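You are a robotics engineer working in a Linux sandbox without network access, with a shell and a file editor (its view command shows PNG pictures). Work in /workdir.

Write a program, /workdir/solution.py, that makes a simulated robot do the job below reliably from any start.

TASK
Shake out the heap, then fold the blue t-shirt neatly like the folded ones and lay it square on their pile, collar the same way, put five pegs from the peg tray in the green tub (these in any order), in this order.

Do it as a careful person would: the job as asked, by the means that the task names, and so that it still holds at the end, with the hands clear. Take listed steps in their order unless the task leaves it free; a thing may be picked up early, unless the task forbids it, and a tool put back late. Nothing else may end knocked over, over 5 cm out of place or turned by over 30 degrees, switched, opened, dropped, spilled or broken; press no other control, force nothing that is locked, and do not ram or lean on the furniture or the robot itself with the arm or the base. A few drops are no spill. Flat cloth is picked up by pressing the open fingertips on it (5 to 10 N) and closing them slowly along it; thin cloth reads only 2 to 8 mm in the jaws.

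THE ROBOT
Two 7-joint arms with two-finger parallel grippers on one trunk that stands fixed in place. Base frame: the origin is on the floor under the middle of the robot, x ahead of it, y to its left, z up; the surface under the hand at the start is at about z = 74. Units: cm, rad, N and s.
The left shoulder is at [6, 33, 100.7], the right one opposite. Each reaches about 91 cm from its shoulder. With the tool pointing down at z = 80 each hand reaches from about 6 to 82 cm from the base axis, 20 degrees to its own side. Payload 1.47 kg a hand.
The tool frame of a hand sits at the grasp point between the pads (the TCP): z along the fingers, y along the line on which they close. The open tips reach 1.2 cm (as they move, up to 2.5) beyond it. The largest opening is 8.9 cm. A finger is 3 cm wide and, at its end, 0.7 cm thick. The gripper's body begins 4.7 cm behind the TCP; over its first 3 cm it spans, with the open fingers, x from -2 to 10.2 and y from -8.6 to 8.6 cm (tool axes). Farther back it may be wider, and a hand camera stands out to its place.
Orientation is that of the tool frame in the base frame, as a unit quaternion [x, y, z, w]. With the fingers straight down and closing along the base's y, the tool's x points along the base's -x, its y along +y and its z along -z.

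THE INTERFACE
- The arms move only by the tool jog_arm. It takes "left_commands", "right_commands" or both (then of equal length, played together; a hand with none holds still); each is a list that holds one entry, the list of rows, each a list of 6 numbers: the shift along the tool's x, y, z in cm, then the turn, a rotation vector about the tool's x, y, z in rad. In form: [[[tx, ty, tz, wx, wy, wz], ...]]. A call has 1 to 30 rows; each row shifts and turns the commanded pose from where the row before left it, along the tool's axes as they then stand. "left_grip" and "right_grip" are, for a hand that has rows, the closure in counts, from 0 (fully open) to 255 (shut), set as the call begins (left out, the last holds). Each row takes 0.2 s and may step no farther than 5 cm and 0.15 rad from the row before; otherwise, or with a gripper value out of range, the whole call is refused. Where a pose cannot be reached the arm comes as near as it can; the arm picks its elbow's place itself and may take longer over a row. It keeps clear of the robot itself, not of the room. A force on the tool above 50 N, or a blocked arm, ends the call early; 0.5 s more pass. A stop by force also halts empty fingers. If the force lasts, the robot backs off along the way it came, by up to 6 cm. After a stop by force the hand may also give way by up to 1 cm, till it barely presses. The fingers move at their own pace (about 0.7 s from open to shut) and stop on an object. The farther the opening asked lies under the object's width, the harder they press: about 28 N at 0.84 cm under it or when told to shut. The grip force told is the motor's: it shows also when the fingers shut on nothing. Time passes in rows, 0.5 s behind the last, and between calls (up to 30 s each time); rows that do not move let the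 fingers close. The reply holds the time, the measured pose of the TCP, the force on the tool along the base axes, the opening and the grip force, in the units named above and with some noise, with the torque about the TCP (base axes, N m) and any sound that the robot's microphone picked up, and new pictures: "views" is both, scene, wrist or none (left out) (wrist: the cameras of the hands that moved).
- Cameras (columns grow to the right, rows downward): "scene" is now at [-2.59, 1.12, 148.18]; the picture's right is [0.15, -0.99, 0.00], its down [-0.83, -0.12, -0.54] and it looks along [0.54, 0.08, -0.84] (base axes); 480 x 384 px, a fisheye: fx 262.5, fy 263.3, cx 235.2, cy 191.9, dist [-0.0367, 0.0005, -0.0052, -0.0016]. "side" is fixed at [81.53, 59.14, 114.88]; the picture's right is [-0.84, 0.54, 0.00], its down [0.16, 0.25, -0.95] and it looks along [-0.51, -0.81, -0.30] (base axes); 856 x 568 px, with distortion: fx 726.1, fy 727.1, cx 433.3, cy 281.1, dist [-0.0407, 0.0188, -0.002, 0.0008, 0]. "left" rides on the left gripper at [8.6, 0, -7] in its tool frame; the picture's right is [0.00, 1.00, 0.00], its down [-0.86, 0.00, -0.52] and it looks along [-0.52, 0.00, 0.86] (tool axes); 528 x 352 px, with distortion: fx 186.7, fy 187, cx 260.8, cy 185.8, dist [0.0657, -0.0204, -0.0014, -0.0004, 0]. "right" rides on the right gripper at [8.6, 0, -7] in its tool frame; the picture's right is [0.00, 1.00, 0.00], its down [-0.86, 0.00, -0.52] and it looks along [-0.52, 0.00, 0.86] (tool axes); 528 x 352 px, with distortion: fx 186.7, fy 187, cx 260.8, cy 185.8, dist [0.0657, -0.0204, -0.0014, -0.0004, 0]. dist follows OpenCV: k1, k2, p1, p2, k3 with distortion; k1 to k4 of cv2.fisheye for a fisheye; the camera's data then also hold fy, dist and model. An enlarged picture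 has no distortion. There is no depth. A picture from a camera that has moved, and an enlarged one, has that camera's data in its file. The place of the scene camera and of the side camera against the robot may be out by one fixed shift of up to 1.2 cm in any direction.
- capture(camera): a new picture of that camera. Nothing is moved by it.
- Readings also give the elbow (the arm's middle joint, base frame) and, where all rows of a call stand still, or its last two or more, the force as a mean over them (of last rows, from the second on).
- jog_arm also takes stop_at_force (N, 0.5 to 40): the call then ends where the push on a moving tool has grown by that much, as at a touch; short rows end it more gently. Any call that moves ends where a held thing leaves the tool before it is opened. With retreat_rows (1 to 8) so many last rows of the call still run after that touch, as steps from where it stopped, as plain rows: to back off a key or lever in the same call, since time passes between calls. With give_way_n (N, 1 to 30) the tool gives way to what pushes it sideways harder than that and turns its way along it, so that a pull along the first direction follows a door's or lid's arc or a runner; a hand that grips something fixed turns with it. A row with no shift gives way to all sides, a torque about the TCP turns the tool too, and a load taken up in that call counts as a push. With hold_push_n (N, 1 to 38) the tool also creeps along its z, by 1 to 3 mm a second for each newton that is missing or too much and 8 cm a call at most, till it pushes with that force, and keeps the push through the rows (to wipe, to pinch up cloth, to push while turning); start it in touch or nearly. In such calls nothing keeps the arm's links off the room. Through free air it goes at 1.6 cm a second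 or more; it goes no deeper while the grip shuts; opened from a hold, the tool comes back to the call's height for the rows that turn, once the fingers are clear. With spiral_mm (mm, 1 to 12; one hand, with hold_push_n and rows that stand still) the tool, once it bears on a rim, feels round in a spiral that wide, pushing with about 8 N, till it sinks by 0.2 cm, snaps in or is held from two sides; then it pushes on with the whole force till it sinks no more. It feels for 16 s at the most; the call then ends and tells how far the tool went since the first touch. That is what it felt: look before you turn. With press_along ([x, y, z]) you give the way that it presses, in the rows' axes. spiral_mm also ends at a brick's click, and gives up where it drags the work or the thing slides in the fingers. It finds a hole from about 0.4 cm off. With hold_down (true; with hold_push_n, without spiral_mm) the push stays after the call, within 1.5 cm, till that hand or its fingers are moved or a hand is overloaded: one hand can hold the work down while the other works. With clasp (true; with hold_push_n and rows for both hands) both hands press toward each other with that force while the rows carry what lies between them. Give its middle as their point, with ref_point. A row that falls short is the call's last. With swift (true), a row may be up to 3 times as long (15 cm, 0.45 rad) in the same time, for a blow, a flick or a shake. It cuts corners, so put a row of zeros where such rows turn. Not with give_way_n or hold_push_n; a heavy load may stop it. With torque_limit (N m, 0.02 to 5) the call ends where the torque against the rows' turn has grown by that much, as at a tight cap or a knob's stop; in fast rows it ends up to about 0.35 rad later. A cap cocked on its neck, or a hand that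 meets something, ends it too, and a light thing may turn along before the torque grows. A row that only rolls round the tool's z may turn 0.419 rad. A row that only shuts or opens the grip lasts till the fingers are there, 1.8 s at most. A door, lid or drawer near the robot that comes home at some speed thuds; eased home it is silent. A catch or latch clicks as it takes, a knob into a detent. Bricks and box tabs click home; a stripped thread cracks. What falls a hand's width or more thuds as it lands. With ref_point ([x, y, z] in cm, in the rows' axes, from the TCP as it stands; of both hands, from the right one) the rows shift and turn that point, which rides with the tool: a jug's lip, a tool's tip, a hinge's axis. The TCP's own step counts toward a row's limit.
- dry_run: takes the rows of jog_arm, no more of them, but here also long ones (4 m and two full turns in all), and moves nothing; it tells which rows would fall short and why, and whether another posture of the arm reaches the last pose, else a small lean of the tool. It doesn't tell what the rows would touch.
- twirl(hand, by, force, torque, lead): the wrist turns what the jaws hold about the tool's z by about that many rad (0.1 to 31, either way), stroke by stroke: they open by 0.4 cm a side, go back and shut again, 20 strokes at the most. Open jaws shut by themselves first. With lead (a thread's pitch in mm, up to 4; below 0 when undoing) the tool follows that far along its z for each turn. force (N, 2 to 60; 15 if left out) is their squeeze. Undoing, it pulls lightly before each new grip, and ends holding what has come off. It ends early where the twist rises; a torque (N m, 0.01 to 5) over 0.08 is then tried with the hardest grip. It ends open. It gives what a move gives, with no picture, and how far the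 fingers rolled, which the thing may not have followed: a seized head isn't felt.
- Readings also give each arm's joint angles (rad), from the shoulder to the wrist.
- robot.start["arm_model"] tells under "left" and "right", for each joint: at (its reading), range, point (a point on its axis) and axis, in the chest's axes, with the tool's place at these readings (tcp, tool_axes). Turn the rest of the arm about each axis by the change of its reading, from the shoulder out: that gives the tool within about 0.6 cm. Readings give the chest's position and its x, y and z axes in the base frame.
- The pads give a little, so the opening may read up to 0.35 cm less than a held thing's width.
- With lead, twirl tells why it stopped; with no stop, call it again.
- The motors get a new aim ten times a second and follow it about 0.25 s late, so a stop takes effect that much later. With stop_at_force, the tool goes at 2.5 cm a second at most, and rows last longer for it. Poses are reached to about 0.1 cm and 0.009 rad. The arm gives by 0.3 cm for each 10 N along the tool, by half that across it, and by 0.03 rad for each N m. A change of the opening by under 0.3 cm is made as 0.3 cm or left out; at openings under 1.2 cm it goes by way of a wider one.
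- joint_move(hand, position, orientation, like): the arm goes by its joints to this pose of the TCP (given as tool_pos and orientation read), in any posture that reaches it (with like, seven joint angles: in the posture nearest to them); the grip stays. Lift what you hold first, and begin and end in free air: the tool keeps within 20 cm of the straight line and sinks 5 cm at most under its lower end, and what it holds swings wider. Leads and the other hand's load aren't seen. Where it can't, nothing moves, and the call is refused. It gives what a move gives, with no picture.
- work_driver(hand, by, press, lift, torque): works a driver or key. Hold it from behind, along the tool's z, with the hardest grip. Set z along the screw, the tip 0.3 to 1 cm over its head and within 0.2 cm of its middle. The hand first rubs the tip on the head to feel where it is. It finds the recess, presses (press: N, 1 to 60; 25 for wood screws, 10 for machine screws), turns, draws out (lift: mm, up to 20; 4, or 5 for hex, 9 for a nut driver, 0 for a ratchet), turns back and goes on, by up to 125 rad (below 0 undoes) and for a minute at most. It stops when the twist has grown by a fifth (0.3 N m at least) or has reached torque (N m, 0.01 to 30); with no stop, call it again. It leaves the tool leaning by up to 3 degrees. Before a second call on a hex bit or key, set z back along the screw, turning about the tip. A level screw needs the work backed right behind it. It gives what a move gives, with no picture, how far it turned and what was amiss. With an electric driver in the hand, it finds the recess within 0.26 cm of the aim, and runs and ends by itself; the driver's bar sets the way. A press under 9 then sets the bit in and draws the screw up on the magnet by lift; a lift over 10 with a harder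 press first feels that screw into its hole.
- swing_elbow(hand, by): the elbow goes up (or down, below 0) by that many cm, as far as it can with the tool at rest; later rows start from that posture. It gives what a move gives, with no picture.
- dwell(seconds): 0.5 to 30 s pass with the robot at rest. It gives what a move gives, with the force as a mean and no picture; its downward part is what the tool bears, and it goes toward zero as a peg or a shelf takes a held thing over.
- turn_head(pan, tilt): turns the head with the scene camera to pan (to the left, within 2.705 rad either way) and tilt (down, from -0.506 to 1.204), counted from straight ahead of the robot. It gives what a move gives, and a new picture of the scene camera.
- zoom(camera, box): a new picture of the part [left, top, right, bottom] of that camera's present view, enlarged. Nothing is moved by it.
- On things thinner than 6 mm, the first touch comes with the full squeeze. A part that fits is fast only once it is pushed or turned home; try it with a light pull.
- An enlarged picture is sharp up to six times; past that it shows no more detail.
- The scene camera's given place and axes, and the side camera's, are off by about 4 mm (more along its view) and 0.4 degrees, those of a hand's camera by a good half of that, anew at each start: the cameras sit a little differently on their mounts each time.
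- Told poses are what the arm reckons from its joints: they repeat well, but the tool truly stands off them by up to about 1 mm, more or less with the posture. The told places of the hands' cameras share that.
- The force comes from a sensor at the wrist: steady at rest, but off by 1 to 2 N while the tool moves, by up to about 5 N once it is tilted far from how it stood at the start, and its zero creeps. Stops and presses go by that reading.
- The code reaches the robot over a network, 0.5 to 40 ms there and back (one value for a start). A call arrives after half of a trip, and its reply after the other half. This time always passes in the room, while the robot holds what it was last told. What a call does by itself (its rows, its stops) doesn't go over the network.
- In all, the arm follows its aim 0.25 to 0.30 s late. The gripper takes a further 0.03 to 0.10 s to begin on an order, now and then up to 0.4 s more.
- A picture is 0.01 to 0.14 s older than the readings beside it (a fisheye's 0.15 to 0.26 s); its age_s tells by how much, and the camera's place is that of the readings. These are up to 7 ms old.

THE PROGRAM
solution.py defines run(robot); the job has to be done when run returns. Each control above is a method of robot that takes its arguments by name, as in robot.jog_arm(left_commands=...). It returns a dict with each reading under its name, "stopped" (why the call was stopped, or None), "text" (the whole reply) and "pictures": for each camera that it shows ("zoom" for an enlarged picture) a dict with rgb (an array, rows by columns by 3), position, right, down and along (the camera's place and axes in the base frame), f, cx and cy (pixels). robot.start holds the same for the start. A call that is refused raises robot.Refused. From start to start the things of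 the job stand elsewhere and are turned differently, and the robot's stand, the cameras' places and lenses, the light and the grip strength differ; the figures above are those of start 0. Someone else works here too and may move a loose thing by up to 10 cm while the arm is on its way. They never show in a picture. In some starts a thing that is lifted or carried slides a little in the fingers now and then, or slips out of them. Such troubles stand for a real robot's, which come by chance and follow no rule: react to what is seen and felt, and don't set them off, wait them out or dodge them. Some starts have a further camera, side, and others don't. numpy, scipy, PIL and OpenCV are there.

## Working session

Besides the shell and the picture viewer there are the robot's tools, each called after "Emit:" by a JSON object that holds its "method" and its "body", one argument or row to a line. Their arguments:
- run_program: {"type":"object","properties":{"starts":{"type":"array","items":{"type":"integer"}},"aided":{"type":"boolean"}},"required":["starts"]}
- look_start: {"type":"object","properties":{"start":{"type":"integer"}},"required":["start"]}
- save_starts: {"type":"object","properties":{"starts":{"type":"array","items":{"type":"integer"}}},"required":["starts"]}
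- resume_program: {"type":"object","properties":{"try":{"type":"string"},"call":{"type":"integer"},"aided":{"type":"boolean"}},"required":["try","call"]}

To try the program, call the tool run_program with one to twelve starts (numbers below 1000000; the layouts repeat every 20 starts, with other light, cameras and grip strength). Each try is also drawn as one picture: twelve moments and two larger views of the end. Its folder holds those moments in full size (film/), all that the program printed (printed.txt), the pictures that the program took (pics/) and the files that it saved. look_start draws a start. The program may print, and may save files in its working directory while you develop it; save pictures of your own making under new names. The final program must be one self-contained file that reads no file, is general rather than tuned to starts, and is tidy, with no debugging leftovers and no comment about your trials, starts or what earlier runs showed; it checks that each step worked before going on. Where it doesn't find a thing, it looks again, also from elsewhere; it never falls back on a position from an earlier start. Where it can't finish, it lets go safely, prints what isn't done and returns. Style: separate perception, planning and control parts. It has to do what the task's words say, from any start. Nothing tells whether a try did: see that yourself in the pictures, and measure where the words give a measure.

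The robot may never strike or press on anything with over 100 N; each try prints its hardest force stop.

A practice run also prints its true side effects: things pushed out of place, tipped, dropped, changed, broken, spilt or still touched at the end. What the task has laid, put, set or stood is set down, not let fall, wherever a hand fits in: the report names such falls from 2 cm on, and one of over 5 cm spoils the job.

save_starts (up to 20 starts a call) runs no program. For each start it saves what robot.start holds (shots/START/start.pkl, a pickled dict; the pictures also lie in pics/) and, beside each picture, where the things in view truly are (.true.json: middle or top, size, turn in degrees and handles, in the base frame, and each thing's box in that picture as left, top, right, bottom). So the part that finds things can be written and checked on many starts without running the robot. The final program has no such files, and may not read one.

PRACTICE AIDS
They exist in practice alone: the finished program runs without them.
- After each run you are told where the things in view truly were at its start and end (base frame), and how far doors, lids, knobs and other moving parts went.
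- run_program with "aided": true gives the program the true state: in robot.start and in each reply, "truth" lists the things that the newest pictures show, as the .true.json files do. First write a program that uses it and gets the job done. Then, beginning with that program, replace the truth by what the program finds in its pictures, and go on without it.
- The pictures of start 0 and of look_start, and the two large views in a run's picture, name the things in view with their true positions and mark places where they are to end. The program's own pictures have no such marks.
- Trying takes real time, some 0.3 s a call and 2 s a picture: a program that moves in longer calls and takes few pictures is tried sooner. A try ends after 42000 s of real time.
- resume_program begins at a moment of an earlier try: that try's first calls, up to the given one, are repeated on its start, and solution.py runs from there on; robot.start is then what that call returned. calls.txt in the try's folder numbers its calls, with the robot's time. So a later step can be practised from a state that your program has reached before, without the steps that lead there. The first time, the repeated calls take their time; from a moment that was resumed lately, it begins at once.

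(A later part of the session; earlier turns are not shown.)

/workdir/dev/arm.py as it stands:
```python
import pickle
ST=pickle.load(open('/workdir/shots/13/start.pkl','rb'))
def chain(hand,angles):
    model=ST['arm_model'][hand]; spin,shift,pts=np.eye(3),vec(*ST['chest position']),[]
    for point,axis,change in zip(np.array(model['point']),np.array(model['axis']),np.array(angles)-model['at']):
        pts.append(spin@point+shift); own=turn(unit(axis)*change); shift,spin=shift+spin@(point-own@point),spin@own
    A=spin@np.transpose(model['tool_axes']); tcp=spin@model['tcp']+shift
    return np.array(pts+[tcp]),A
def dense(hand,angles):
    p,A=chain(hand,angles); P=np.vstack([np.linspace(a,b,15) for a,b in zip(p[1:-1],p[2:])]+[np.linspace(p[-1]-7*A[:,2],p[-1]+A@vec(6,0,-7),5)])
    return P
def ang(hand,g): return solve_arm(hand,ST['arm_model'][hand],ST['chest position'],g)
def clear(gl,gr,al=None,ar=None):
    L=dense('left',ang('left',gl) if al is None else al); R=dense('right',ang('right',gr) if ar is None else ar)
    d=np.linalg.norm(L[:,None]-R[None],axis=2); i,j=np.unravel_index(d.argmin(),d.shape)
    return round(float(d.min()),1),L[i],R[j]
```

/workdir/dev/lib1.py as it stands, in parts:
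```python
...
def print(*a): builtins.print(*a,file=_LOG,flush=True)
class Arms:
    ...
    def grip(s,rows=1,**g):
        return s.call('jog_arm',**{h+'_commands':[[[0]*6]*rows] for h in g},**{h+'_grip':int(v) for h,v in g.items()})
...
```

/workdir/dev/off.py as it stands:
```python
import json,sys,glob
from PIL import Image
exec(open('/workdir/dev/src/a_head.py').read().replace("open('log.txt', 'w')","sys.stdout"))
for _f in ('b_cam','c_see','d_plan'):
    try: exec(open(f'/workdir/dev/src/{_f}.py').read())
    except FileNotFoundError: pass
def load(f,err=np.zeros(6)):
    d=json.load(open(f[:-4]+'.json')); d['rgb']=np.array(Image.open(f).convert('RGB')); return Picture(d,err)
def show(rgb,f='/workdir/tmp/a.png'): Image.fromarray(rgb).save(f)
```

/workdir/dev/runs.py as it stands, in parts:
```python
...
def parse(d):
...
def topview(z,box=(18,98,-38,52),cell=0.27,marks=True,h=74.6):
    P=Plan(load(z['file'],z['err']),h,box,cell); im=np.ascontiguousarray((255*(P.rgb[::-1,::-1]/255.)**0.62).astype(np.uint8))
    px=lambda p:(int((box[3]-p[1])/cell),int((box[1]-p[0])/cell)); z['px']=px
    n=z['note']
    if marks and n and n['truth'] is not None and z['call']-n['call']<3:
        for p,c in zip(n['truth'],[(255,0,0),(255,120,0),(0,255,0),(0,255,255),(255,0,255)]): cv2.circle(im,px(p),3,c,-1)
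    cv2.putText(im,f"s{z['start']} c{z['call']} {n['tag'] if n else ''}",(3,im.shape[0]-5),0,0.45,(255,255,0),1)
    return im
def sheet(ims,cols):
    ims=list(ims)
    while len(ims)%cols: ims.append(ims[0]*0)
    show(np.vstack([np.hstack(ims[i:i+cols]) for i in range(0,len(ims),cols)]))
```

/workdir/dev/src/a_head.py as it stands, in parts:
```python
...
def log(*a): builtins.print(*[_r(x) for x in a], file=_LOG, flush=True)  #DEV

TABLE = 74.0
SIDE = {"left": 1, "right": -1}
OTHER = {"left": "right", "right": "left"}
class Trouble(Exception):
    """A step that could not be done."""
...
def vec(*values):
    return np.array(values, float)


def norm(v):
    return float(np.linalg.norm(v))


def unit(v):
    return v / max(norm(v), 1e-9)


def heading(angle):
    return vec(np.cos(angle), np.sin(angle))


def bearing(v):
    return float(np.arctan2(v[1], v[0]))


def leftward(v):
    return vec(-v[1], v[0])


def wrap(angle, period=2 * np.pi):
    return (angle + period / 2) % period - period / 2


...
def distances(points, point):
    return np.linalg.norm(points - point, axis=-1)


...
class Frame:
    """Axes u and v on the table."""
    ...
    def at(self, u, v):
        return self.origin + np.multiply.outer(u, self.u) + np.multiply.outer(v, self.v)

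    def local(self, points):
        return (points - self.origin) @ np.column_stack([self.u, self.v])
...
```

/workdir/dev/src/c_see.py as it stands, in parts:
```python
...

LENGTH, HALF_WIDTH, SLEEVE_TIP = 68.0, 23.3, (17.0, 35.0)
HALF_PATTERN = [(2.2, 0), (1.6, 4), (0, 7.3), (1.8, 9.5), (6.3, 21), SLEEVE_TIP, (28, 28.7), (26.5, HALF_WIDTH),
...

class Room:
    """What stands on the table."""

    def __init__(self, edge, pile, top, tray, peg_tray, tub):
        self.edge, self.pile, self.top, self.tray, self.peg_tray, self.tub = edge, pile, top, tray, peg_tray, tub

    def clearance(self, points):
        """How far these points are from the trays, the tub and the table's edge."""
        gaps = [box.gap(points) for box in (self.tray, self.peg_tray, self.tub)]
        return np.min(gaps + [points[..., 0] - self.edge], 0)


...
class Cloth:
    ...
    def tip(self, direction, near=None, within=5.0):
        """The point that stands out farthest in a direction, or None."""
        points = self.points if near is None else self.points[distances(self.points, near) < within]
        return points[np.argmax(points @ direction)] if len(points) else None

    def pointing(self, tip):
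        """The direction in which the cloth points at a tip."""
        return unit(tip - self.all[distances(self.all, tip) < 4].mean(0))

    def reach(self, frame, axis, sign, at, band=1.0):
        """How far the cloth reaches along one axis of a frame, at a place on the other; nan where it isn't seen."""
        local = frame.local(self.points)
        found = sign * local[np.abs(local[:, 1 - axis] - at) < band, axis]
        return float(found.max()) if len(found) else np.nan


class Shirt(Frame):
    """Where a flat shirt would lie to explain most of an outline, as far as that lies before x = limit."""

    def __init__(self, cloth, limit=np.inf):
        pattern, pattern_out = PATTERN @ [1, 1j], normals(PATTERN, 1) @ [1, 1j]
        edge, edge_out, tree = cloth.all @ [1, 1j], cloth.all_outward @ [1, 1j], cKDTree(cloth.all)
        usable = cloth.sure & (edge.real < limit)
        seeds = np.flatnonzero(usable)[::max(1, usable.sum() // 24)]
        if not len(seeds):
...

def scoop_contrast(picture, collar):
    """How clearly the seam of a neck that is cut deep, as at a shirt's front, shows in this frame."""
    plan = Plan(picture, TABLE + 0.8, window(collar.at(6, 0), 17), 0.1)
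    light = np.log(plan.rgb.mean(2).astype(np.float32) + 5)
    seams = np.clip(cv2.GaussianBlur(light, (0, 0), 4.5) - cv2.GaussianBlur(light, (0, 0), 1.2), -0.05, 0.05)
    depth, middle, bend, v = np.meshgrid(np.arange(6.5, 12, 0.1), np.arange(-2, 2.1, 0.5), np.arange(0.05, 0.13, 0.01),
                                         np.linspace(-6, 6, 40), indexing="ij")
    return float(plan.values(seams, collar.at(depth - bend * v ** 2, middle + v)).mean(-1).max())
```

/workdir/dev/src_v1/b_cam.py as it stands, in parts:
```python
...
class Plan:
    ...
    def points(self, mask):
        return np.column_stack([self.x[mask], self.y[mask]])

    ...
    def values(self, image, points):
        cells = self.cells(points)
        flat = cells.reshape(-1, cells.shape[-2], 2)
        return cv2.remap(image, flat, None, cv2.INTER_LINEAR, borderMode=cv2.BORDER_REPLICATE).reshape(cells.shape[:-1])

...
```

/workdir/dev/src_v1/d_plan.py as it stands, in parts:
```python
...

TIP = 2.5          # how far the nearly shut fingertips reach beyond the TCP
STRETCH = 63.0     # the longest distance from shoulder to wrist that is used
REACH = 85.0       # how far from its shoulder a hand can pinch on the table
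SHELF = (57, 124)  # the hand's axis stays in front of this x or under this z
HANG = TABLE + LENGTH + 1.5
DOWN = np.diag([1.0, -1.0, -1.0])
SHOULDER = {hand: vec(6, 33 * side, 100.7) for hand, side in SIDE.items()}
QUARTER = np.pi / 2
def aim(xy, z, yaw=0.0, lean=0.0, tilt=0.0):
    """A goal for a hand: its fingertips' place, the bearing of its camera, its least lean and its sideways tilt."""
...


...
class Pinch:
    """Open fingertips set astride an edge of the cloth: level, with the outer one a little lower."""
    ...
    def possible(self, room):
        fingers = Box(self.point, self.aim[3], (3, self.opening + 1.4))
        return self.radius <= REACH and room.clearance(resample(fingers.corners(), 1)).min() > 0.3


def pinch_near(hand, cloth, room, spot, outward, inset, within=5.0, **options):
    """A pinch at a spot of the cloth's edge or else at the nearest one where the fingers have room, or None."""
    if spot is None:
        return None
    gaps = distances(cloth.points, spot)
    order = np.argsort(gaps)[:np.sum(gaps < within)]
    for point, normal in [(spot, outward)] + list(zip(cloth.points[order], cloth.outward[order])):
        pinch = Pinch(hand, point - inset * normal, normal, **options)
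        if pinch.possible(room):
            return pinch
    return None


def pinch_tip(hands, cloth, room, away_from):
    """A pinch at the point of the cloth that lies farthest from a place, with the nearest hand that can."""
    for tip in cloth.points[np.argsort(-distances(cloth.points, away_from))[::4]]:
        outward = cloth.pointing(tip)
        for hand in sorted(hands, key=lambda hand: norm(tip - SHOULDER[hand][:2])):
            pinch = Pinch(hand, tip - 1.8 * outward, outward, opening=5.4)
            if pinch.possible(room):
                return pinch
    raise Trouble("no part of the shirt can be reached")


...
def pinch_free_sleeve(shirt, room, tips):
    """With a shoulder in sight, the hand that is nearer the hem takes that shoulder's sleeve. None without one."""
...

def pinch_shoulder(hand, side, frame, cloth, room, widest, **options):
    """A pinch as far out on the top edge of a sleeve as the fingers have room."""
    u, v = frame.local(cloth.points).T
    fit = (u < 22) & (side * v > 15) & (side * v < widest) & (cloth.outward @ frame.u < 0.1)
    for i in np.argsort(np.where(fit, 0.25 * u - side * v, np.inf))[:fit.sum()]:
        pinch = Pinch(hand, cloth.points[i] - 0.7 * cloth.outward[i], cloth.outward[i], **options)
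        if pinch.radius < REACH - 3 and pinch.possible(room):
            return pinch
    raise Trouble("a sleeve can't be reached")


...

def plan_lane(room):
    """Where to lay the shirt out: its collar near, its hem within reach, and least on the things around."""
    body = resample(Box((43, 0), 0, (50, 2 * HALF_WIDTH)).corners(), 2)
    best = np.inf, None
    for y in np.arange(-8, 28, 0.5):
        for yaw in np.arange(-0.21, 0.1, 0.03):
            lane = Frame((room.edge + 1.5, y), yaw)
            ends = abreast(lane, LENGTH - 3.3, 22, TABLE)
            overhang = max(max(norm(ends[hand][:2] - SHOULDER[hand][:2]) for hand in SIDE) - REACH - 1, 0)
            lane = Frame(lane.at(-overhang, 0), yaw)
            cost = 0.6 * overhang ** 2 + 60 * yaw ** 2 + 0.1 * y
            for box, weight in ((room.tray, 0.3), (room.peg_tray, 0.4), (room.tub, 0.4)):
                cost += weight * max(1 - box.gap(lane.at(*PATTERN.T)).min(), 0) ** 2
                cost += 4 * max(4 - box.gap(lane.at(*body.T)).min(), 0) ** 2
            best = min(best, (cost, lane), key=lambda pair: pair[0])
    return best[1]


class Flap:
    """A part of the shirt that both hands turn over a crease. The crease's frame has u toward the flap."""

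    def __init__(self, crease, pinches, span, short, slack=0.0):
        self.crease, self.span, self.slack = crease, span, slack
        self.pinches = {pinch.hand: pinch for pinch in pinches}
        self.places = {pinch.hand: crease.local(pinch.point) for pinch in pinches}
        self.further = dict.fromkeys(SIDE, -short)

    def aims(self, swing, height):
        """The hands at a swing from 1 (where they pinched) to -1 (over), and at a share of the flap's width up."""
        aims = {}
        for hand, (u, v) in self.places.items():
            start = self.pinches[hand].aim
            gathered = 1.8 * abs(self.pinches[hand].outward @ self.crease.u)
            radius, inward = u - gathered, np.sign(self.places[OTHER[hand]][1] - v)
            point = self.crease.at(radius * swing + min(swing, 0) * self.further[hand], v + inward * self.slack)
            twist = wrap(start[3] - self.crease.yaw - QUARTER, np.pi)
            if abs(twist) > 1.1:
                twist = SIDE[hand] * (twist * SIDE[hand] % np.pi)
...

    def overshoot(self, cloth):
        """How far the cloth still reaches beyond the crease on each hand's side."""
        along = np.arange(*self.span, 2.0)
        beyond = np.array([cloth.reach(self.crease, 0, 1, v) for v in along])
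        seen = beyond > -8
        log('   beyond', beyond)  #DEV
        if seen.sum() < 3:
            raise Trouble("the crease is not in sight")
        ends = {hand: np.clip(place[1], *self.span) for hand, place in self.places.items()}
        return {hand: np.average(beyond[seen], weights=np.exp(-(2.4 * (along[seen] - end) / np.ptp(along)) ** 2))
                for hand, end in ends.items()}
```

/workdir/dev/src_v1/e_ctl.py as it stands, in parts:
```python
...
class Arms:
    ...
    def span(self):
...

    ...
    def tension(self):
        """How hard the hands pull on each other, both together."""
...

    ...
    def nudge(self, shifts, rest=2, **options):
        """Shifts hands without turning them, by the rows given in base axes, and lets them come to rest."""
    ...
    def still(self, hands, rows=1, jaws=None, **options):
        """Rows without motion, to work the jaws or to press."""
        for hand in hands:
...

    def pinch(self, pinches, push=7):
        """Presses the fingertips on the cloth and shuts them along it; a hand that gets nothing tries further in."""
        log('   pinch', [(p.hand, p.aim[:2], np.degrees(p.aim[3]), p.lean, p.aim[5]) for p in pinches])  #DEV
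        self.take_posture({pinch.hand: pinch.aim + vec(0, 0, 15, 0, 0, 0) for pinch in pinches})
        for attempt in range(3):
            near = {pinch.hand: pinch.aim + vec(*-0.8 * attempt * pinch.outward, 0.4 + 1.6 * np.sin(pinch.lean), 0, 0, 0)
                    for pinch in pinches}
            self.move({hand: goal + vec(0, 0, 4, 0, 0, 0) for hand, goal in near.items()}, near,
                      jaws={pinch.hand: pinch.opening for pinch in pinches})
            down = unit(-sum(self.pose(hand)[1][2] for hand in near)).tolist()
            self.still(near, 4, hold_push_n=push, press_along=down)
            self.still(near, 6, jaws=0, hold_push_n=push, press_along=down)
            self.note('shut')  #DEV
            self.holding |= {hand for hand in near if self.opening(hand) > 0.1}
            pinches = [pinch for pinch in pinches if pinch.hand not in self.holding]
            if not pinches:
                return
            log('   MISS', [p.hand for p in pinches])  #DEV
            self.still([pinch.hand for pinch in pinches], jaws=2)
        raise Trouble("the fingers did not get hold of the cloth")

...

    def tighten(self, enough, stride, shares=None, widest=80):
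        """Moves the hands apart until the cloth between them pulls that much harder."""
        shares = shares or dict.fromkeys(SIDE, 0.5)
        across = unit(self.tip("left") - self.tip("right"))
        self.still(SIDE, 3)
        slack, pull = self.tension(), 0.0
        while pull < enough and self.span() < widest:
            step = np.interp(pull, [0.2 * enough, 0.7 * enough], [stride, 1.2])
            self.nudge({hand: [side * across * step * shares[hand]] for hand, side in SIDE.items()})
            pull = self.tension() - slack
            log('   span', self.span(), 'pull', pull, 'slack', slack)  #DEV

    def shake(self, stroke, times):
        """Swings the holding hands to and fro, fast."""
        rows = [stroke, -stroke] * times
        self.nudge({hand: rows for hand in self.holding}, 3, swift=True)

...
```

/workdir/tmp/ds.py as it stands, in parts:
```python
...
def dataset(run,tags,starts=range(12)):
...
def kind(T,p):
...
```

```bash
cd /workdir && cat > tmp/v8.py <<'EOF'
exec(open('/workdir/tmp/ds.py').read())
D=dataset('028',['laid'])
for z in D:
    n=z['note']; c=z['cloth']; tips={h:n[h][:2] for h in SIDE}; T=n['truth']
    hold={h:kind(z['hang']['truth'],z['hang'][h]) for h in SIDE}
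    if hold['left'][0]=='S' and hold['right'][0]=='S' and z['call'] not in(174,89): continue
    hx=np.mean([t[0] for t in tips.values()]); my=np.mean([t[1] for t in tips.values()])
    sh=Shirt(c,hx-10); sl=pinch_free_sleeve(sh,z['room'],tips)
    P=c.points; out=[]
    for i in range(len(P)):
        if c.bend[i]>0.75 and hx-P[i,0]>8 and c.bend[i]>=c.bend[distances(P,P[i])<3].max():
            out.append((hx-P[i,0],f"{kind(T,P[i])} d{hx-P[i,0]:.0f} y{P[i,1]-my:+.0f} b{np.degrees(c.bend[i]):.0f}/{np.degrees(c.broad_bend[i]):.0f}"))
    print(f"s{z['start']} c{z['call']}",hold['left'],hold['right'],'FIT',round(sh.score),(sl.hand,kind(T,sl.point),round(sl.point[1]-my)) if sl else None,'|',' | '.join(o[1] for o in sorted(out)[::-1]))
EOF
python3 tmp/v8.py
```

```text
s0 c57 H2(14) S2(6) FIT 43 ('left', 'S1(3)', 24) | H1(6) d26 y-5 b66/36 | S1(3) d20 y+26 b77/73 | N(8) d19 y-17 b48/31
s0 c108 H2(1) S2(1) FIT 62 ('left', 'S1(2)', 13) | S1(2) d31 y+14 b72/96 | N(8) d28 y-18 b68/44 | N(7) d18 y-27 b60/55 | H1(15) d17 y+15 b73/-15
s1 c62 N(3) H2(9) FIT 46 None | S1(3) d16 y+6 b63/16 | S2(1) d16 y+27 b77/96 | H1(1) d14 y-25 b72/93
s2 c61 N(1) H1(2) FIT 45 None | H2(1) d24 y-18 b65/80 | S1(0) d22 y+20 b100/78 | S2(1) d18 y+11 b62/-24
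s2 c89 N(6) H2(1) FIT 38 None | S1(1) d25 y+7 b46/28 | H1(1) d25 y-14 b63/79
s2 c118 H1(1) N(1) FIT 58 None | H2(0) d28 y+18 b69/89 | S1(11) d21 y-20 b69/22 | S1(2) d19 y-32 b69/106
s2 c146 H2(1) S1(6) FIT 54 None | S2(2) d37 y-22 b74/116 | S2(9) d26 y-25 b55/26 | H1(2) d21 y+23 b46/67 | N(3) d9 y-27 b55/34
s2 c174 S1(3) S2(2) FIT 42 None | H2(13) d23 y+21 b49/62 | N(7) d18 y+8 b45/-10
s3 c57 H1(2) S1(1) FIT 57 ('left', 'S2(3)', 6) | S2(3) d38 y+7 b64/96 | N(7) d31 y-25 b63/61 | S2(15) d25 y+10 b62/-4 | N(2) d23 y-29 b50/55 | H2(8) d16 y+15 b61/-8
s4 c87 H2(18) S1(4) FIT 72 ('left', 'S2(1)', -1) | S2(3) d38 y+0 b49/83 | S2(10) d31 y+6 b62/23 | N(8) d20 y-28 b57/34 | H1(9) d16 y+29 b45/73
s5 c57 N(6) H2(13) FIT 39 None | S2(2) d29 y+15 b87/120 | S2(8) d22 y+8 b57/14 | H2(3) d11 y-24 b46/72
s5 c86 S2(2) H1(2) FIT 40 ('right', 'S1(7)', -27) | N(7) d22 y-1 b63/44 | S1(6) d17 y-27 b47/68
s5 c106 S2(2) H2(8) FIT 35 None | N(7) d19 y+0 b63/35 | N(8) d14 y+14 b53/34 | H1(2) d11 y-21 b49/58
s5 c136 N(6) H1(3) FIT 48 None | H2(2) d36 y-17 b66/82 | S1(1) d12 y+26 b72/89
s5 c166 S2(5) H2(2) FIT 31 None | S1(2) d26 y-0 b70/77 | N(2) d18 y+22 b92/55
s5 c223 H2(3) S1(3) FIT 38 None | H1(1) d20 y+16 b82/71
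s6 c62 S2(6) H2(4) FIT 57 None | S1(2) d32 y-11 b63/95 | N(5) d23 y+19 b54/49 | S1(12) d20 y-14 b66/8
s6 c90 H1(21) S1(2) FIT 68 ('left', 'S2(3)', 7) | S2(3) d44 y+8 b78/99 | S2(16) d30 y+13 b67/-28 | N(9) d17 y-30 b46/34
s6 c140 H1(18) S1(2) FIT 77 ('left', 'S2(3)', 3) | S2(3) d40 y+3 b64/100 | S2(16) d27 y+9 b59/-5 | N(6) d24 y-26 b63/52
s6 c169 S2(2) H1(12) FIT 72 ('right', 'S1(3)', -15) | S1(2) d42 y-16 b69/101 | S1(15) d29 y-21 b61/26 | N(7) d29 y+14 b66/29 | N(9) d17 y+23 b50/30
s6 c218 S2(2) H2(1) FIT 57 ('right', 'S1(3)', -12) | S1(2) d27 y-13 b58/90 | N(7) d21 y+20 b60/37 | S1(15) d15 y-15 b50/-21 | H2(9) d9 y-22 b54/41 | N(9) d9 y+29 b48/52
s7 c61 N(7) H2(2) FIT 27 None | S2(2) d32 y+13 b63/106
s8 c58 S1(5) H1(4) FIT 10 None | N(6) d13 y+27 b87/116
s8 c87 N(4) H1(10) FIT 35 None | S2(2) d23 y-1 b59/86 | H2(1) d12 y-27 b79/98
s8 c146 N(4) H2(6) FIT 46 None | S2(1) d28 y+20 b66/88 | H1(5) d23 y-19 b68/74 | H1(10) d10 y-27 b56/42
s8 c174 S2(2) H1(10) FIT 48 None | S1(3) d38 y+0 b65/89 | H2(4) d15 y-33 b62/82
s8 c229 S1(5) H1(3) FIT 24 None | S2(5) d21 y-1 b71/41 | N(2) d17 y+31 b48/74
s9 c60 S2(1) H2(3) FIT 33 None | S1(3) d31 y-6 b74/69 | N(6) d25 y+21 b89/60 | S1(9) d24 y-11 b53/27
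s10 c60 S2(3) H2(13) FIT 53 None | S1(2) d41 y-9 b76/99 | N(6) d29 y+22 b56/59 | H1(11) d28 y-13 b62/0
s10 c89 S1(2) S2(13) FIT 24 None | H1(9) d29 y-17 b72/64 | H1(3) d22 y-24 b74/85 | S2(1) d8 y-21 b73/-11
s10 c118 N(3) H1(5) FIT 45 None | S1(2) d32 y+19 b58/101 | S1(14) d26 y+8 b54/6 | H2(0) d11 y-31 b83/76
s10 c151 S1(2) H1(1) FIT 86 ('right', 'S2(3)', -12) | S2(2) d43 y-12 b70/101 | S2(15) d30 y-16 b56/2 | N(7) d22 y+28 b48/41
s11 c59 H1(1) N(4) FIT 46 None | H2(1) d22 y+16 b58/76 | S1(4) d13 y-22 b60/41 | S1(1) d12 y-26 b94/55
s11 c91 H2(2) S2(2) FIT 36 ('left', 'S1(4)', 15) | N(7) d31 y-15 b58/44 | S1(6) d28 y+16 b53/72 | S1(6) d23 y+18 b72/45 | N(8) d22 y-27 b59/51
```

```bash
cd /workdir && python3 - <<'EOF'
import re
def between(s,a,b,new):
    i=s.index(a); j=s.index(b,i) if b else len(s); return s[:i]+new+s[j:]
p='/workdir/dev/src/c_see.py'; s=open(p).read()
s=between(s,'LENGTH, HALF_WIDTH, SLEEVE_TIP','\n\nclass Room','''NECK_LINE = [(0, 2.2), (4, 1.6), (7.3, 0), (9.5, 1.8), (13, 3.2)]  # v and u along the shirt's top edge
''')
s=between(s,'class Shirt(Frame):','def scoop_contrast','''def find_hem(cloth, tips):
    """The hem's corners, by hand, if the shirt lies before the holding hands with a long, straight end. Else None."""
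    held = np.mean(list(tips.values()), 0)[0]
    free = cloth.points[cloth.points[:, 0] < held - 12]
    if not len(free):
        return None
    corners = {hand: free[np.argmax(free @ [-1, 0.9 * side])] for hand, side in SIDE.items()}
    across = corners["left"] - corners["right"]
    width, depth = norm(across), held - max(corner[0] for corner in corners.values())
    if not 32 < width < 51 or width + depth < 66 or abs(bearing(across) - np.pi / 2) > 0.28:
        return None
    end = Frame(corners["right"], bearing(leftward(across)))
    bulge = [cloth.reach(end, 0, 1, -v) for v in np.linspace(2, width - 2, 15)]
    return corners if -1.5 < np.nanmin(bulge) and np.nanmax(bulge) < 6.8 else None


def find_collar(cloth, frame):
    """The point midway between the neck's corners, near a frame's origin."""
    v = np.arange(-22, 22.1, 0.5)
    u = -np.array([cloth.reach(frame, 0, -1, at, 0.4) for at in v])
    best = 0, None
    for middle in np.arange(-9, 9.1, 0.25):
        near = (np.abs(v - middle) < 12.5) & ~np.isnan(u)
        if near.sum() < 30:
            continue
        for slope in np.arange(-0.2, 0.21, 0.04):
            off = (u - np.interp(np.abs(v - middle), *np.transpose(NECK_LINE)) - slope * (v - middle))[near]
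            match = np.exp(-((off - np.median(off)) / 0.7) ** 2).mean()
            best = max(best, (match, frame.at(np.median(off), middle)), key=lambda pair: pair[0])
    log('   collar match', best[0], best[1])  #DEV
    return best[1] if best[0] > 0.5 else None


def find_body(cloth, lane):
    """The frame of a shirt whose upper part lies flat along a lane, by its neck and its sides. Else None."""
    collar = find_collar(cloth, lane)
    if collar is None:
        return None
    frame = Frame(collar, lane.yaw)
    left, right = (np.median(np.nan_to_num([cloth.reach(frame, 1, side, u) for u in (33, 35, 37)])) for side in (1, -1))
    body = Frame(collar, bearing(frame.at(35, (left - right) / 2) - collar))
    shoulders = [np.nan_to_num(cloth.reach(body, 1, side, 11, 2), nan=99) for side in (1, -1)]
    log('   body', body, 'width', left + right, 'shoulders', shoulders)  #DEV
    return body if 42.5 < left + right < 50 and min(shoulders) > 19 and abs(body.yaw - lane.yaw) < 0.25 else None


''')
open(p,'w').write(s)
EOF
cat > tmp/v9.py <<'EOF'
exec(open('/workdir/tmp/ds.py').read())
D=dataset('028',['hem lay']); ims=[]
for z in D:
    n=z['note']; im=topview(z,(18,100,-38,52),cell=0.2,marks=True); c=z['cloth']
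    yaw=bearing(n['left']-n['right'])-np.pi/2; lane=Frame((n['left']+n['right'])[:2]/2-64.7*heading(yaw),yaw)
    print(z['start'],z['call'],lane,n['truth'][4]); b=find_body(c,lane)
    if b:
        for v in(-14,0,14): cv2.line(im,z['px'](b.at(0,v)),z['px'](b.at(36,v)),(255,255,255))
        cv2.line(im,z['px'](b.at(0,-14)),z['px'](b.at(0,14)),(255,255,255))
    ims.append(im)
sheet(ims,4)
_l=log; log=lambda *a:None
for z in dataset('028',['laid']):
    n=z['note']; tips={h:n[h][:2] for h in SIDE}; h=find_hem(z['cloth'],tips)
    b=find_body(z['cloth'],Frame((z['room'].edge+4,np.mean([t[1] for t in tips.values()])),0))
    if h or b: print(z['start'],z['call'],h and [kind(n['truth'],p) for p in h.values()],b)
EOF
sed -i 's/^TIP = 2.5 /LENGTH=68\nTIP = 2.5 /' dev/src/d_plan.py; python3 tmp/v9.py; sed -i '/^LENGTH=68$/d' dev/src/d_plan.py
```

```text
0 147 <[26.  11.5] -3.4 > [30.3 16.5 74.6]
   collar match 0.93 [29.2 16.6]
   body <[29.2 16.6] -38.8 > width 0.05 shoulders [34.28, 10.11]
0 159 <[26.  11.8] -3.5 > [30.2 16.6 74.6]
   collar match 0.94 [29.1 16.9]
   body <[29.1 16.9] -39.0 > width 0.11 shoulders [34.52, 11.26]
0 187 <[25.9 11.6] -3.4 > [29.9 10.5 74.2]
   collar match 0.97 [28.6 10.6]
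   body <[28.6 10.6] -1.4 > width 47.38 shoulders [23.93, 25.99]
3 96 <[26.3  1. ] 0.0 > [28.4  0.8 74.2]
   collar match 0.64 [27.4  1.5]
   body <[27.4  1.5] -1.6 > width 47.0 shoulders [20.86, 24.37]
4 125 <[25.6 16.6] -5.1 > [28.6 17.5 74.2]
   collar match 0.67 [26.8 16.8]
   body <[26.8 16.8] -39.0 > width 0.11 shoulders [-8.32, 11.11]
7 107 <[23.2  2.8] 1.9 > [24.8  4.1 74.2]
   collar match 0.58 [23.5  2.5]
   body <[23.5  2.5] 5.1 > width 45.35 shoulders [25.29, 26.28]
10 191 <[23.5  6.5] 3.4 > [27.9  4.6 74.2]
   collar match 0.94 [27.   4.7]
   body <[27.   4.7] 3.7 > width 45.99 shoulders [27.54, 26.79]
10 218 <[23.5  6.7] 3.3 > [26.7  5.5 74.2]
   collar match 0.95 [25.6  5.6]
   body <[25.6  5.6] 6.1 > width 47.49 shoulders [29.11, 28.77]
11 128 <[26.1 -3.6] 1.8 > [31.1 -2.8 74.4]
   collar match 0.9 [29.9 -3. ]
   body <[29.9 -3. ] 1.1 > width 45.75 shoulders [25.8, 19.82]
11 157 <[26.  -3.5] 1.7 > [32.6 -5.  74.2]
   collar match 0.88 [31.5 -4.8]
   body <[31.5 -4.8] 5.0 > width 47.06 shoulders [28.67, 27.38]
0 76 ['H2(2)', 'H1(2)'] None
0 129 ['H2(2)', 'H1(1)'] <[43.3 10.1] -3.1 >
3 78 ['H1(2)', 'H2(1)'] None
4 107 ['H1(1)', 'H2(1)'] <[34.6 19.4] -7.3 >
5 195 ['H2(1)', 'H1(3)'] None
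6 109 ['H1(2)', 'H2(2)'] <[35.   2.6] 10.5 >
6 188 ['H1(3)', 'H2(2)'] <[32.5  7.8] 2.3 >
7 90 ['H1(3)', 'H2(1)'] None
8 116 ['H1(2)', 'H2(3)'] None
8 201 ['H2(2)', 'H1(3)'] None
10 172 ['H2(2)', 'H1(1)'] None
11 110 ['H2(2)', 'H1(2)'] None
```

View /workdir/tmp/a.png

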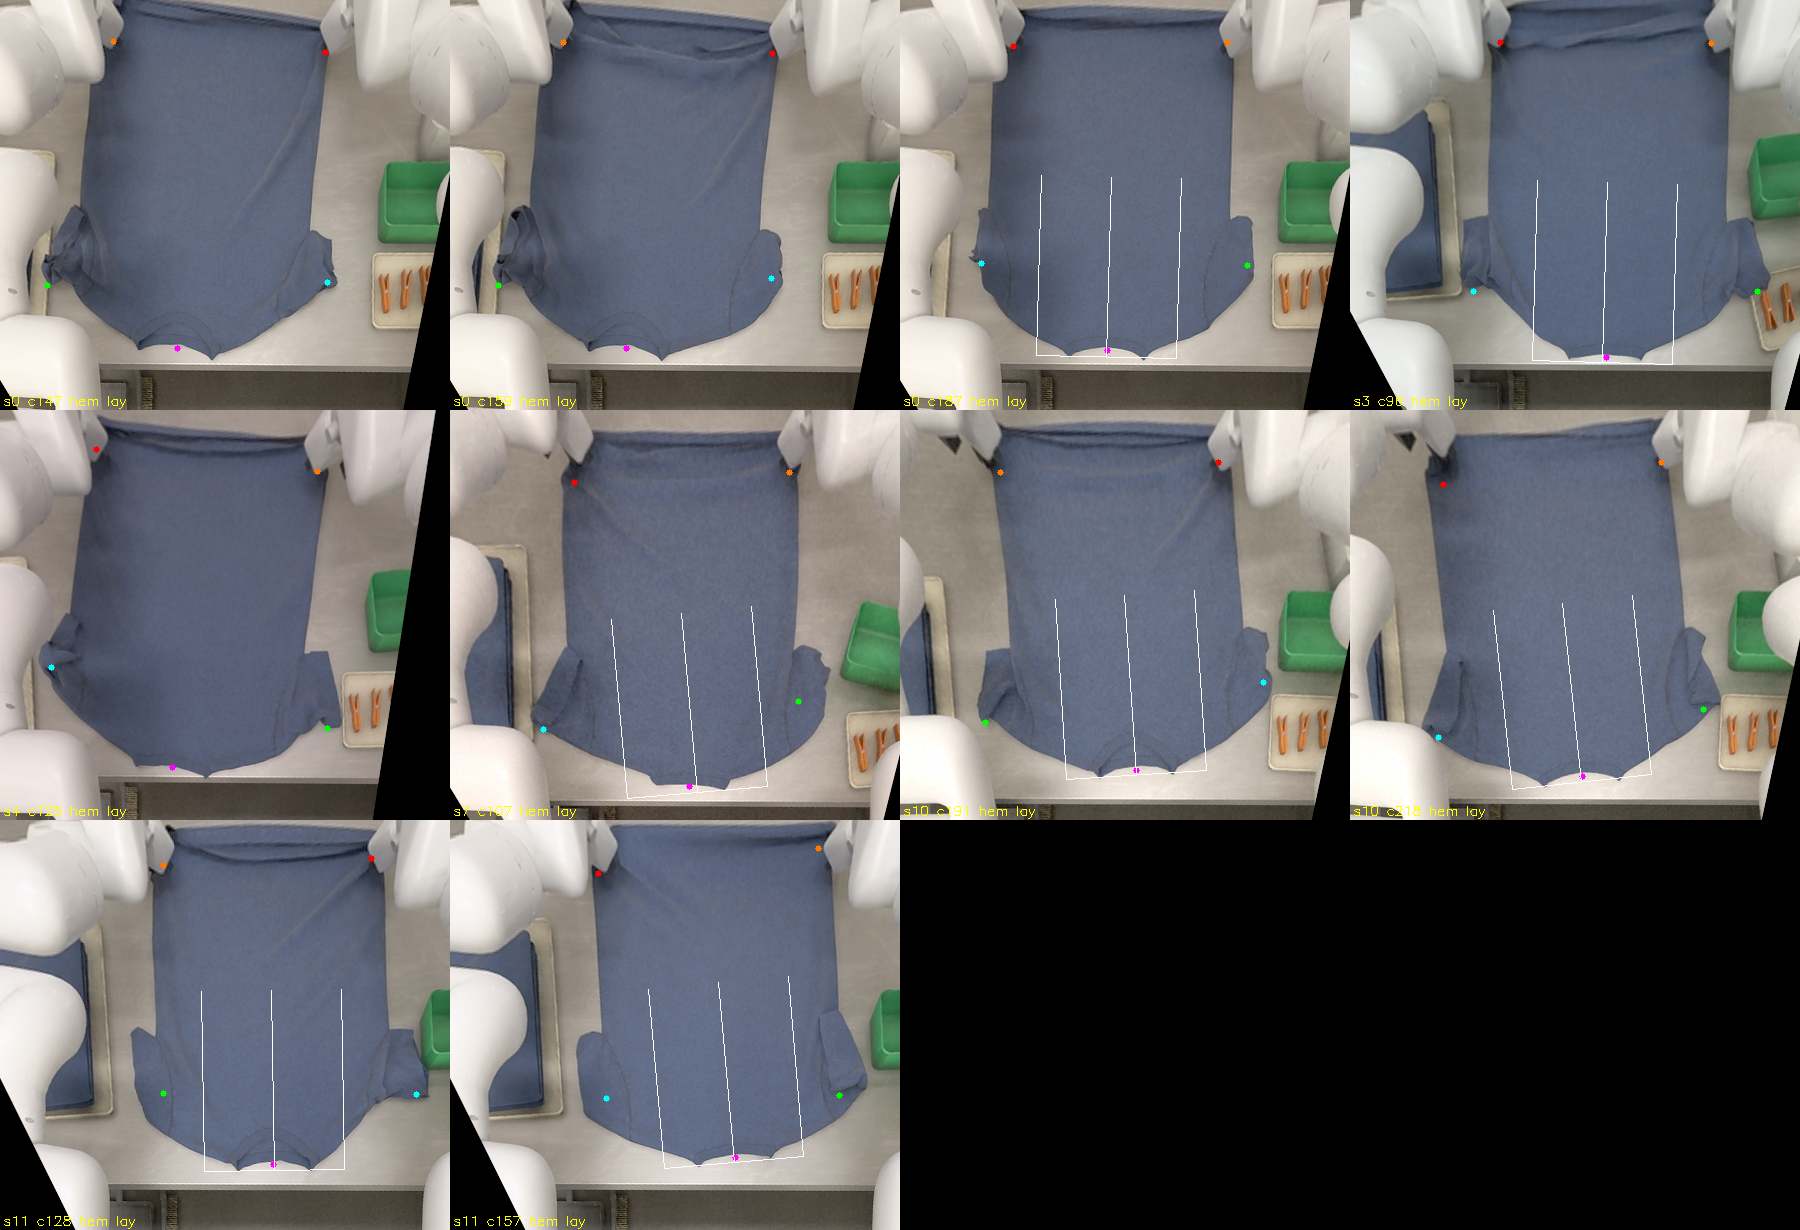

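```bash
cd /workdir && python3 - <<'EOF'
def between(s,a,b,new):
    i=s.index(a); j=s.index(b,i) if b else len(s); return s[:i]+new+s[j:]
def sub(s,a,b):
    assert s.count(a)==1,(a,s.count(a)); return s.replace(a,b)

p='/workdir/dev/src/c_see.py'; s=open(p).read()
s=sub(s,'NECK_LINE = [','HALF_WIDTH = 23.3\nNECK_LINE = [')
s=between(s,'def find_body','def scoop_contrast','''def find_body(cloth, lane):
    """The frame of a shirt whose upper part lies flat along a lane, by its neck and its sides. Else None."""
    collar = find_collar(cloth, lane)
    if collar is None or abs(lane.local(collar)[0]) > 8:
        return None
    frame = Frame(collar, lane.yaw)
    left, right = (max(np.nan_to_num(cloth.reach(frame, 1, side, 35, 3)), 0) for side in (1, -1))
    left, right = left or 2 * HALF_WIDTH - right, right or 2 * HALF_WIDTH - left
    body = Frame(collar, bearing(frame.at(35, (left - right) / 2) - collar))
    folded_in = any(0 < cloth.reach(body, 1, side, 15, 6) < 22 for side in (1, -1))
    log('   body', body, 'width', left + right, 'shoulders', [cloth.reach(body, 1, side, 15, 6) for side in (1, -1)])  #DEV
    return body if 42.5 < left + right < 51 and not folded_in and abs(body.yaw - lane.yaw) < 0.25 else None


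''')
open(p,'w').write(s)

p='/workdir/dev/src/d_plan.py'; s=open(p).read()
s=sub(s,'HANG = TABLE + LENGTH + 1.5\n','DROP = 65.5        # how far the neck hangs below a pinch at the hem\nHANG = TABLE + DROP + 4\n')
s=sub(s,'.min() > 0.3','.min() > 0.8')
s=between(s,'def pinch_tip(','def pinch_shoulder','''def pinch_tip(cloth, room, merits):
    """A pinch at a pointed part of the cloth. The merits tell by hand how welcome each point of the outline is."""
    hands = list(merits)
    merit = np.array([merits[hand] + 6 * cloth.bend + 17 * cloth.broad_bend for hand in hands])
    for which, i in zip(*np.unravel_index(np.argsort(-merit, axis=None)[:np.isfinite(merit).sum()], merit.shape)):
        outward = cloth.pointing(cloth.points[i])
        pinch = Pinch(hands[which], cloth.points[i] - 1.8 * outward, outward, opening=5.4)
        if pinch.possible(room):
            return pinch
    raise Trouble("no part of the shirt can be reached")


def pinch_farthest(hands, cloth, room, place):
    """A pinch at the tip that lies farthest from a place, by the nearest of these hands."""
    return pinch_tip(cloth, room, {hand: 2 * distances(cloth.points, place) - 0.02 * distances(cloth.points, SHOULDER[hand][:2])
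                                   for hand in hands})


def pinch_lowest(cloth, room, tips, takers):
    """A pinch at the tip that hung lowest, by the hand on its side; a hand that has just taken one rather stays."""
    x, y = cloth.points.T
    held, middle = np.mean(list(tips.values()), 0)
    middle += 4 * SIDE[takers[-1]] if takers else 0
    return pinch_tip(cloth, room, {hand: np.where((side * (y - middle) >= 0) & (x < held - 8),
                                                  -x - 6 * takers[-2:].count(hand) * (takers[-1:] == [hand]), -np.inf)
                                   for hand, side in SIDE.items()})


def pinch_hem(corners, cloth, room):
    """Pinches at both corners of a hem that points to the robot or to its right, or None."""
    across = unit(corners["left"] - corners["right"])
    outward = leftward(across)
    pinches = [pinch_near(hand, cloth, room, corners[hand], unit(outward + side * across), 1.3, 3.5,
                          yaw=bearing(-outward) - side * 1.5 * QUARTER) for hand, side in SIDE.items()]
    return pinches if all(pinches) else None


''')
s=sub(s,'''    if spot is None:
        return None
''','')
s=sub(s,'pinch.radius < REACH - 3 and pinch.possible(room)','pinch.possible(room)')
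s=between(s,'def plan_lane','    def overshoot','''def plan_lane(room):
    """Where to lay the shirt out: its collar near, its sleeves within reach, and with room for the fingers."""
    u, v = np.transpose([(9, 27), (13, 30), (18, 30), (23, 29), (28, 28), (32, 26), (36, 26), (42, 23), (48, 21)])
    best = np.inf, None
    for x in (4.5, 7, 9.5):
        for y in np.arange(-8, 22, 0.5):
            for yaw in np.arange(-0.15, 0.16, 0.05):
                lane = Frame((room.edge + x, y), yaw)
                crowding = np.maximum(4 - room.clearance(lane.at(np.r_[u, u], np.r_[v, -v])), 0)
                radius = max(norm(lane.at(12, -side * 28) - SHOULDER[hand][:2]) for hand, side in SIDE.items())
                cost = 0.2 * (crowding ** 2).sum() + 0.5 * max(radius - REACH + 4, 0) ** 2
                best = min(best, (cost + 100 * yaw ** 2 + 0.3 * x + 0.25 * y, lane), key=lambda pair: pair[0])
    return best[1]


class Flap:
    """A part of the shirt that both hands turn over a crease. The crease's frame has u toward the flap."""

    def __init__(self, crease, grips, span, short):
        self.crease, self.grips, self.span = crease, grips, span
        self.places = {hand: crease.local(grip[:2]) for hand, grip in grips.items()}
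        self.further = dict.fromkeys(SIDE, -short)

    def aims(self, swing, height):
        """The hands at a swing from 1 (the flap out flat) to -1 (over), and at a share of the flap's width up."""
        aims = {}
        for hand, (radius, v) in self.places.items():
            yaw, lean = self.grips[hand][3:5]
            point = self.crease.at(radius * swing + min(swing, 0) * self.further[hand], v)
            twist = wrap(yaw - self.crease.yaw - QUARTER, np.pi)
            if abs(twist) > 1.1:
                twist = SIDE[hand] * (twist * SIDE[hand] % np.pi)
            yaw += (twist if swing > 0 else np.clip(twist, -0.95, 0.95)) * swing - twist
            aims[hand] = aim(point, TABLE + 0.9 + height * radius + 1.3 * (swing < 0), yaw, lean)
        return aims

''')
open(p,'w').write(s)

p='/workdir/dev/src/e_ctl.py'; s=open(p).read()
s=sub(s,'0.4 + 1.6 * np.sin(pinch.lean)','1.2 + 1.6 * np.sin(pinch.lean)')
s=sub(s,'self.still(near, 4, hold_push_n','self.still(near, 6, hold_push_n')
s=between(s,'    def tighten','    def shake','''    def tighten(self, enough, stride, widest=80):
        """Moves the hands apart until the cloth between them pulls that much harder."""
        across = unit(self.tip("left") - self.tip("right"))
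        self.still(SIDE, 3)
        slack, pull = self.tension(), 0.0
        while pull < enough and self.span() < widest:
            step = np.interp(pull, [0.2 * enough, 0.7 * enough], [stride, 1.2])
            self.nudge({hand: [side * across * step / 2] for hand, side in SIDE.items()})
            pull = self.tension() - slack
            log('   span', self.span(), 'pull', pull, 'slack', slack)  #DEV

''')
open(p,'w').write(s)
EOF
cat > tmp/v10.py <<'EOF'
exec(open('/workdir/tmp/ds.py').read())
for z in dataset('028',['laid']):
    n=z['note']; tips={h:n[h][:2] for h in SIDE}; h=find_hem(z['cloth'],tips)
    hold={k:kind(z['hang']['truth'],z['hang'][k]) for k in SIDE}
    if h:
        P=pinch_hem(h,z['cloth'],z['room']); print(z['start'],z['call'],'HEM',P and [(kind(n['truth'],p.point),round(np.degrees(p.aim[3]))) for p in P]); continue
    o=[]
    for tk in([],['left'],['right']):
        try: p=pinch_lowest(z['cloth'],z['room'],tips,tk); o.append({**hold,p.hand:'*'+kind(n['truth'],p.point)}.values())
        except Trouble: o.append(['-'])
    print(z['start'],z['call'],list(hold.values()),'->',' | '.join(' '.join(x) for x in o))
for z in dataset('028',['trailed']):
    n=z['note']; hand=max(SIDE,key=lambda h:n[h][0])
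    p=pinch_farthest([OTHER[hand]],z['cloth'],z['room'],n[hand][:2]); print(kind(n['truth'],p.point),end=' ')
print()
for s in range(12):
    Z,N=parse(f'/workdir/runs/028_start{s}'); r=Z[-1]['room']; l=plan_lane(r)
    print(s,r.edge,l,'clear sleeve',[round(float(r.clearance(l.at(vec(10,14,18),sd*vec(27,29,29))).min()),1) for sd in(1,-1)],'crease',[round(float(r.clearance(l.at(33.5,sd*23.3))),1) for sd in(1,-1)],'radius',round(max(norm(l.at(12,-sd*28)-SHOULDER[h][:2]) for h,sd in SIDE.items())))
EOF
python3 tmp/v10.py
```

```text
0 57 ['H2(14)', 'S2(6)'] -> *S1(2) S2(6) | *S1(2) S2(6) | *S1(2) S2(6)
0 76 HEM [('H2(3)', -129), ('H1(2)', 141)]
0 108 ['H2(1)', 'S2(1)'] -> *S1(2) S2(1) | *S1(2) S2(1) | *S1(2) S2(1)
0 129 HEM [('H2(3)', -130), ('H1(2)', 150)]
1 62 ['N(3)', 'H2(9)'] -> *S2(1) H2(9) | N(3) *H1(1) | *S2(1) H2(9)
2 61 ['N(1)', 'H1(2)'] -> *S1(2) H1(2) | N(1) *H2(3) | *S1(2) H1(2)
2 89 ['N(6)', 'H2(1)'] -> N(6) *H1(2) | N(6) *H1(2) | N(6) *H1(2)
2 118 ['H1(1)', 'N(1)'] -> *H2(2) N(1) | H1(1) *S1(3) | *H2(2) N(1)
2 146 ['H2(1)', 'S1(6)'] -> H2(1) *S2(2) | H2(1) *S2(2) | H2(1) *S2(2)
2 174 ['S1(3)', 'S2(2)'] -> *H2(8) S2(2) | *H2(8) S2(2) | *H2(8) S2(2)
3 57 ['H1(2)', 'S1(1)'] -> *S2(3) S1(1) | *S2(3) S1(1) | *S2(3) S1(1)
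3 78 HEM [('H1(3)', -124), ('H2(0)', 127)]
4 87 ['H2(18)', 'S1(4)'] -> *S2(2) S1(4) | H2(18) *S2(2) | *S2(2) S1(4)
4 107 HEM [('H1(2)', -139), ('H2(2)', 131)]
5 57 ['N(6)', 'H2(13)'] -> *S2(1) H2(13) | *S2(1) H2(13) | *S2(1) H2(13)
5 86 ['S2(2)', 'H1(2)'] -> S2(2) *S1(6) | S2(2) *S1(6) | *N(7) H1(2)
5 106 ['S2(2)', 'H2(8)'] -> *N(7) H2(8) | S2(2) *N(7) | *N(7) H2(8)
5 136 ['N(6)', 'H1(3)'] -> N(6) *H2(2) | N(6) *H2(2) | N(6) *H2(2)
5 166 ['S2(5)', 'H2(2)'] -> S2(5) *S1(2) | S2(5) *S1(2) | *S1(2) H2(2)
5 195 HEM [('H2(1)', -131), ('H1(2)', 139)]
5 223 ['H2(3)', 'S1(3)'] -> *H1(2) S1(3) | *H1(2) S1(3) | *H1(2) S1(3)
6 62 ['S2(6)', 'H2(4)'] -> S2(6) *S1(2) | S2(6) *S1(2) | S2(6) *S1(2)
6 90 ['H1(21)', 'S1(2)'] -> *S2(3) S1(2) | *S2(3) S1(2) | *S2(3) S1(2)
6 109 HEM [('H1(1)', -140), ('H2(3)', 130)]
6 140 ['H1(18)', 'S1(2)'] -> *S2(3) S1(2) | H1(18) *S2(3) | *S2(3) S1(2)
6 169 ['S2(2)', 'H1(12)'] -> S2(2) *S1(3) | S2(2) *S1(3) | S2(2) *S1(3)
6 188 HEM [('H1(2)', -147), ('H2(3)', 123)]
6 218 ['S2(2)', 'H2(1)'] -> S2(2) *S1(3) | S2(2) *S1(3) | S2(2) *S1(3)
7 61 ['N(7)', 'H2(2)'] -> *S2(2) H2(2) | *S2(2) H2(2) | *S2(2) H2(2)
7 90 HEM [('H1(3)', -138), ('H2(2)', 132)]
8 58 ['S1(5)', 'H1(4)'] -> *N(5) H1(4) | *N(5) H1(4) | *N(5) H1(4)
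8 87 ['N(4)', 'H1(10)'] -> N(4) *S2(2) | N(4) *S2(2) | *S2(2) H1(10)
8 116 HEM [('H1(2)', -133), ('H2(2)', 137)]
8 146 ['N(4)', 'H2(6)'] -> *S2(2) H2(6) | *S2(2) H2(6) | *S2(2) H2(6)
8 174 ['S2(2)', 'H1(10)'] -> *S1(3) H1(10) | S2(2) *S1(3) | *S1(3) H1(10)
8 201 HEM [('H2(3)', -137), ('H1(3)', 133)]
8 229 ['S1(5)', 'H1(3)'] -> *H2(3) H1(3) | S1(5) *S2(3) | *H2(3) H1(3)
9 60 ['S2(1)', 'H2(3)'] -> S2(1) *S1(2) | S2(1) *S1(2) | S2(1) *S1(2)
10 60 ['S2(3)', 'H2(13)'] -> S2(3) *S1(3) | S2(3) *S1(3) | S2(3) *S1(3)
10 89 ['S1(2)', 'S2(13)'] -> S1(2) *H1(9) | S1(2) *H1(9) | *H2(3) S2(13)
10 118 ['N(3)', 'H1(5)'] -> *S1(3) H1(5) | *S1(3) H1(5) | *S1(3) H1(5)
10 151 ['S1(2)', 'H1(1)'] -> S1(2) *S2(3) | S1(2) *S2(3) | S1(2) *S2(3)
10 172 HEM [('H2(3)', -141), ('H1(2)', 129)]
11 59 ['H1(1)', 'N(4)'] -> *H2(3) N(4) | *H2(3) N(4) | *H2(3) N(4)
11 91 ['H2(2)', 'S2(2)'] -> *S1(4) S2(2) | H2(2) *N(6) | *S1(4) S2(2)
11 110 HEM [('H2(3)', -143), ('H1(2)', 127)]
S2(6) S1(3) S2(0) H1(2) S1(4) S1(14) H1(6) N(3) N(7) N(3) S2(2) H2(6) N(5) H1(2) S1(2) S2(2) S1(4) H1(7) H1(2) N(4) H1(6) H1(2) S2(4) S2(1) S1(3) H2(4) S2(6) H1(6) S1(2) H2(10) S2(2) H2(3) N(8) S1(2) H1(4) S1(5) H1(6) S1(4) N(4) H2(9) H2(3) S1(6) H1(6) S2(2) S2(3) H1(2) S2(5) S2(2) N(6) H1(3) H1(3) N(6) S2(1) 
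0 27.2 <[31.7  8.5] 2.9 > clear sleeve [3.8, 2.3] crease [7.9, 10.6] radius 79
1 27.2 <[36.7 -8. ] 2.9 > clear sleeve [18.1, 4.7] crease [28.9, 7.9] radius 81
2 26.8 <[36.3 -8. ] 0.0 > clear sleeve [19.5, 0.9] crease [30.1, 10.1] radius 81
3 27.2 <[31.7 -3.5] 8.6 > clear sleeve [1.9, 1.0] crease [6.3, 4.9] radius 75
4 26.6 <[31.1 -8. ] -8.6 > clear sleeve [18.4, -0.8] crease [30.8, 1.1] radius 78
5 22.2 <[26.7  8. ] 0.0 > clear sleeve [5.1, 4.8] crease [9.6, 10.9] radius 76
6 22.2 <[31.7  1. ] 8.6 > clear sleeve [6.0, 2.4] crease [9.4, 15.9] radius 72
7 21.8 <[26.3  2.5] 5.7 > clear sleeve [3.0, 0.6] crease [7.6, 11.5] radius 71
8 27.4 <[31.9  8.5] 2.9 > clear sleeve [3.9, 2.9] crease [7.5, 11.5] radius 79
9 27.0 <[31.5 11.5] 2.9 > clear sleeve [5.2, 1.6] crease [8.1, 11.8] radius 81
10 22.2 <[29.2  7. ] 5.7 > clear sleeve [3.6, 2.8] crease [9.0, 12.1] radius 76
11 27.2 <[31.7 -2.5] 2.9 > clear sleeve [2.2, 1.1] crease [8.4, 8.9] radius 74
```

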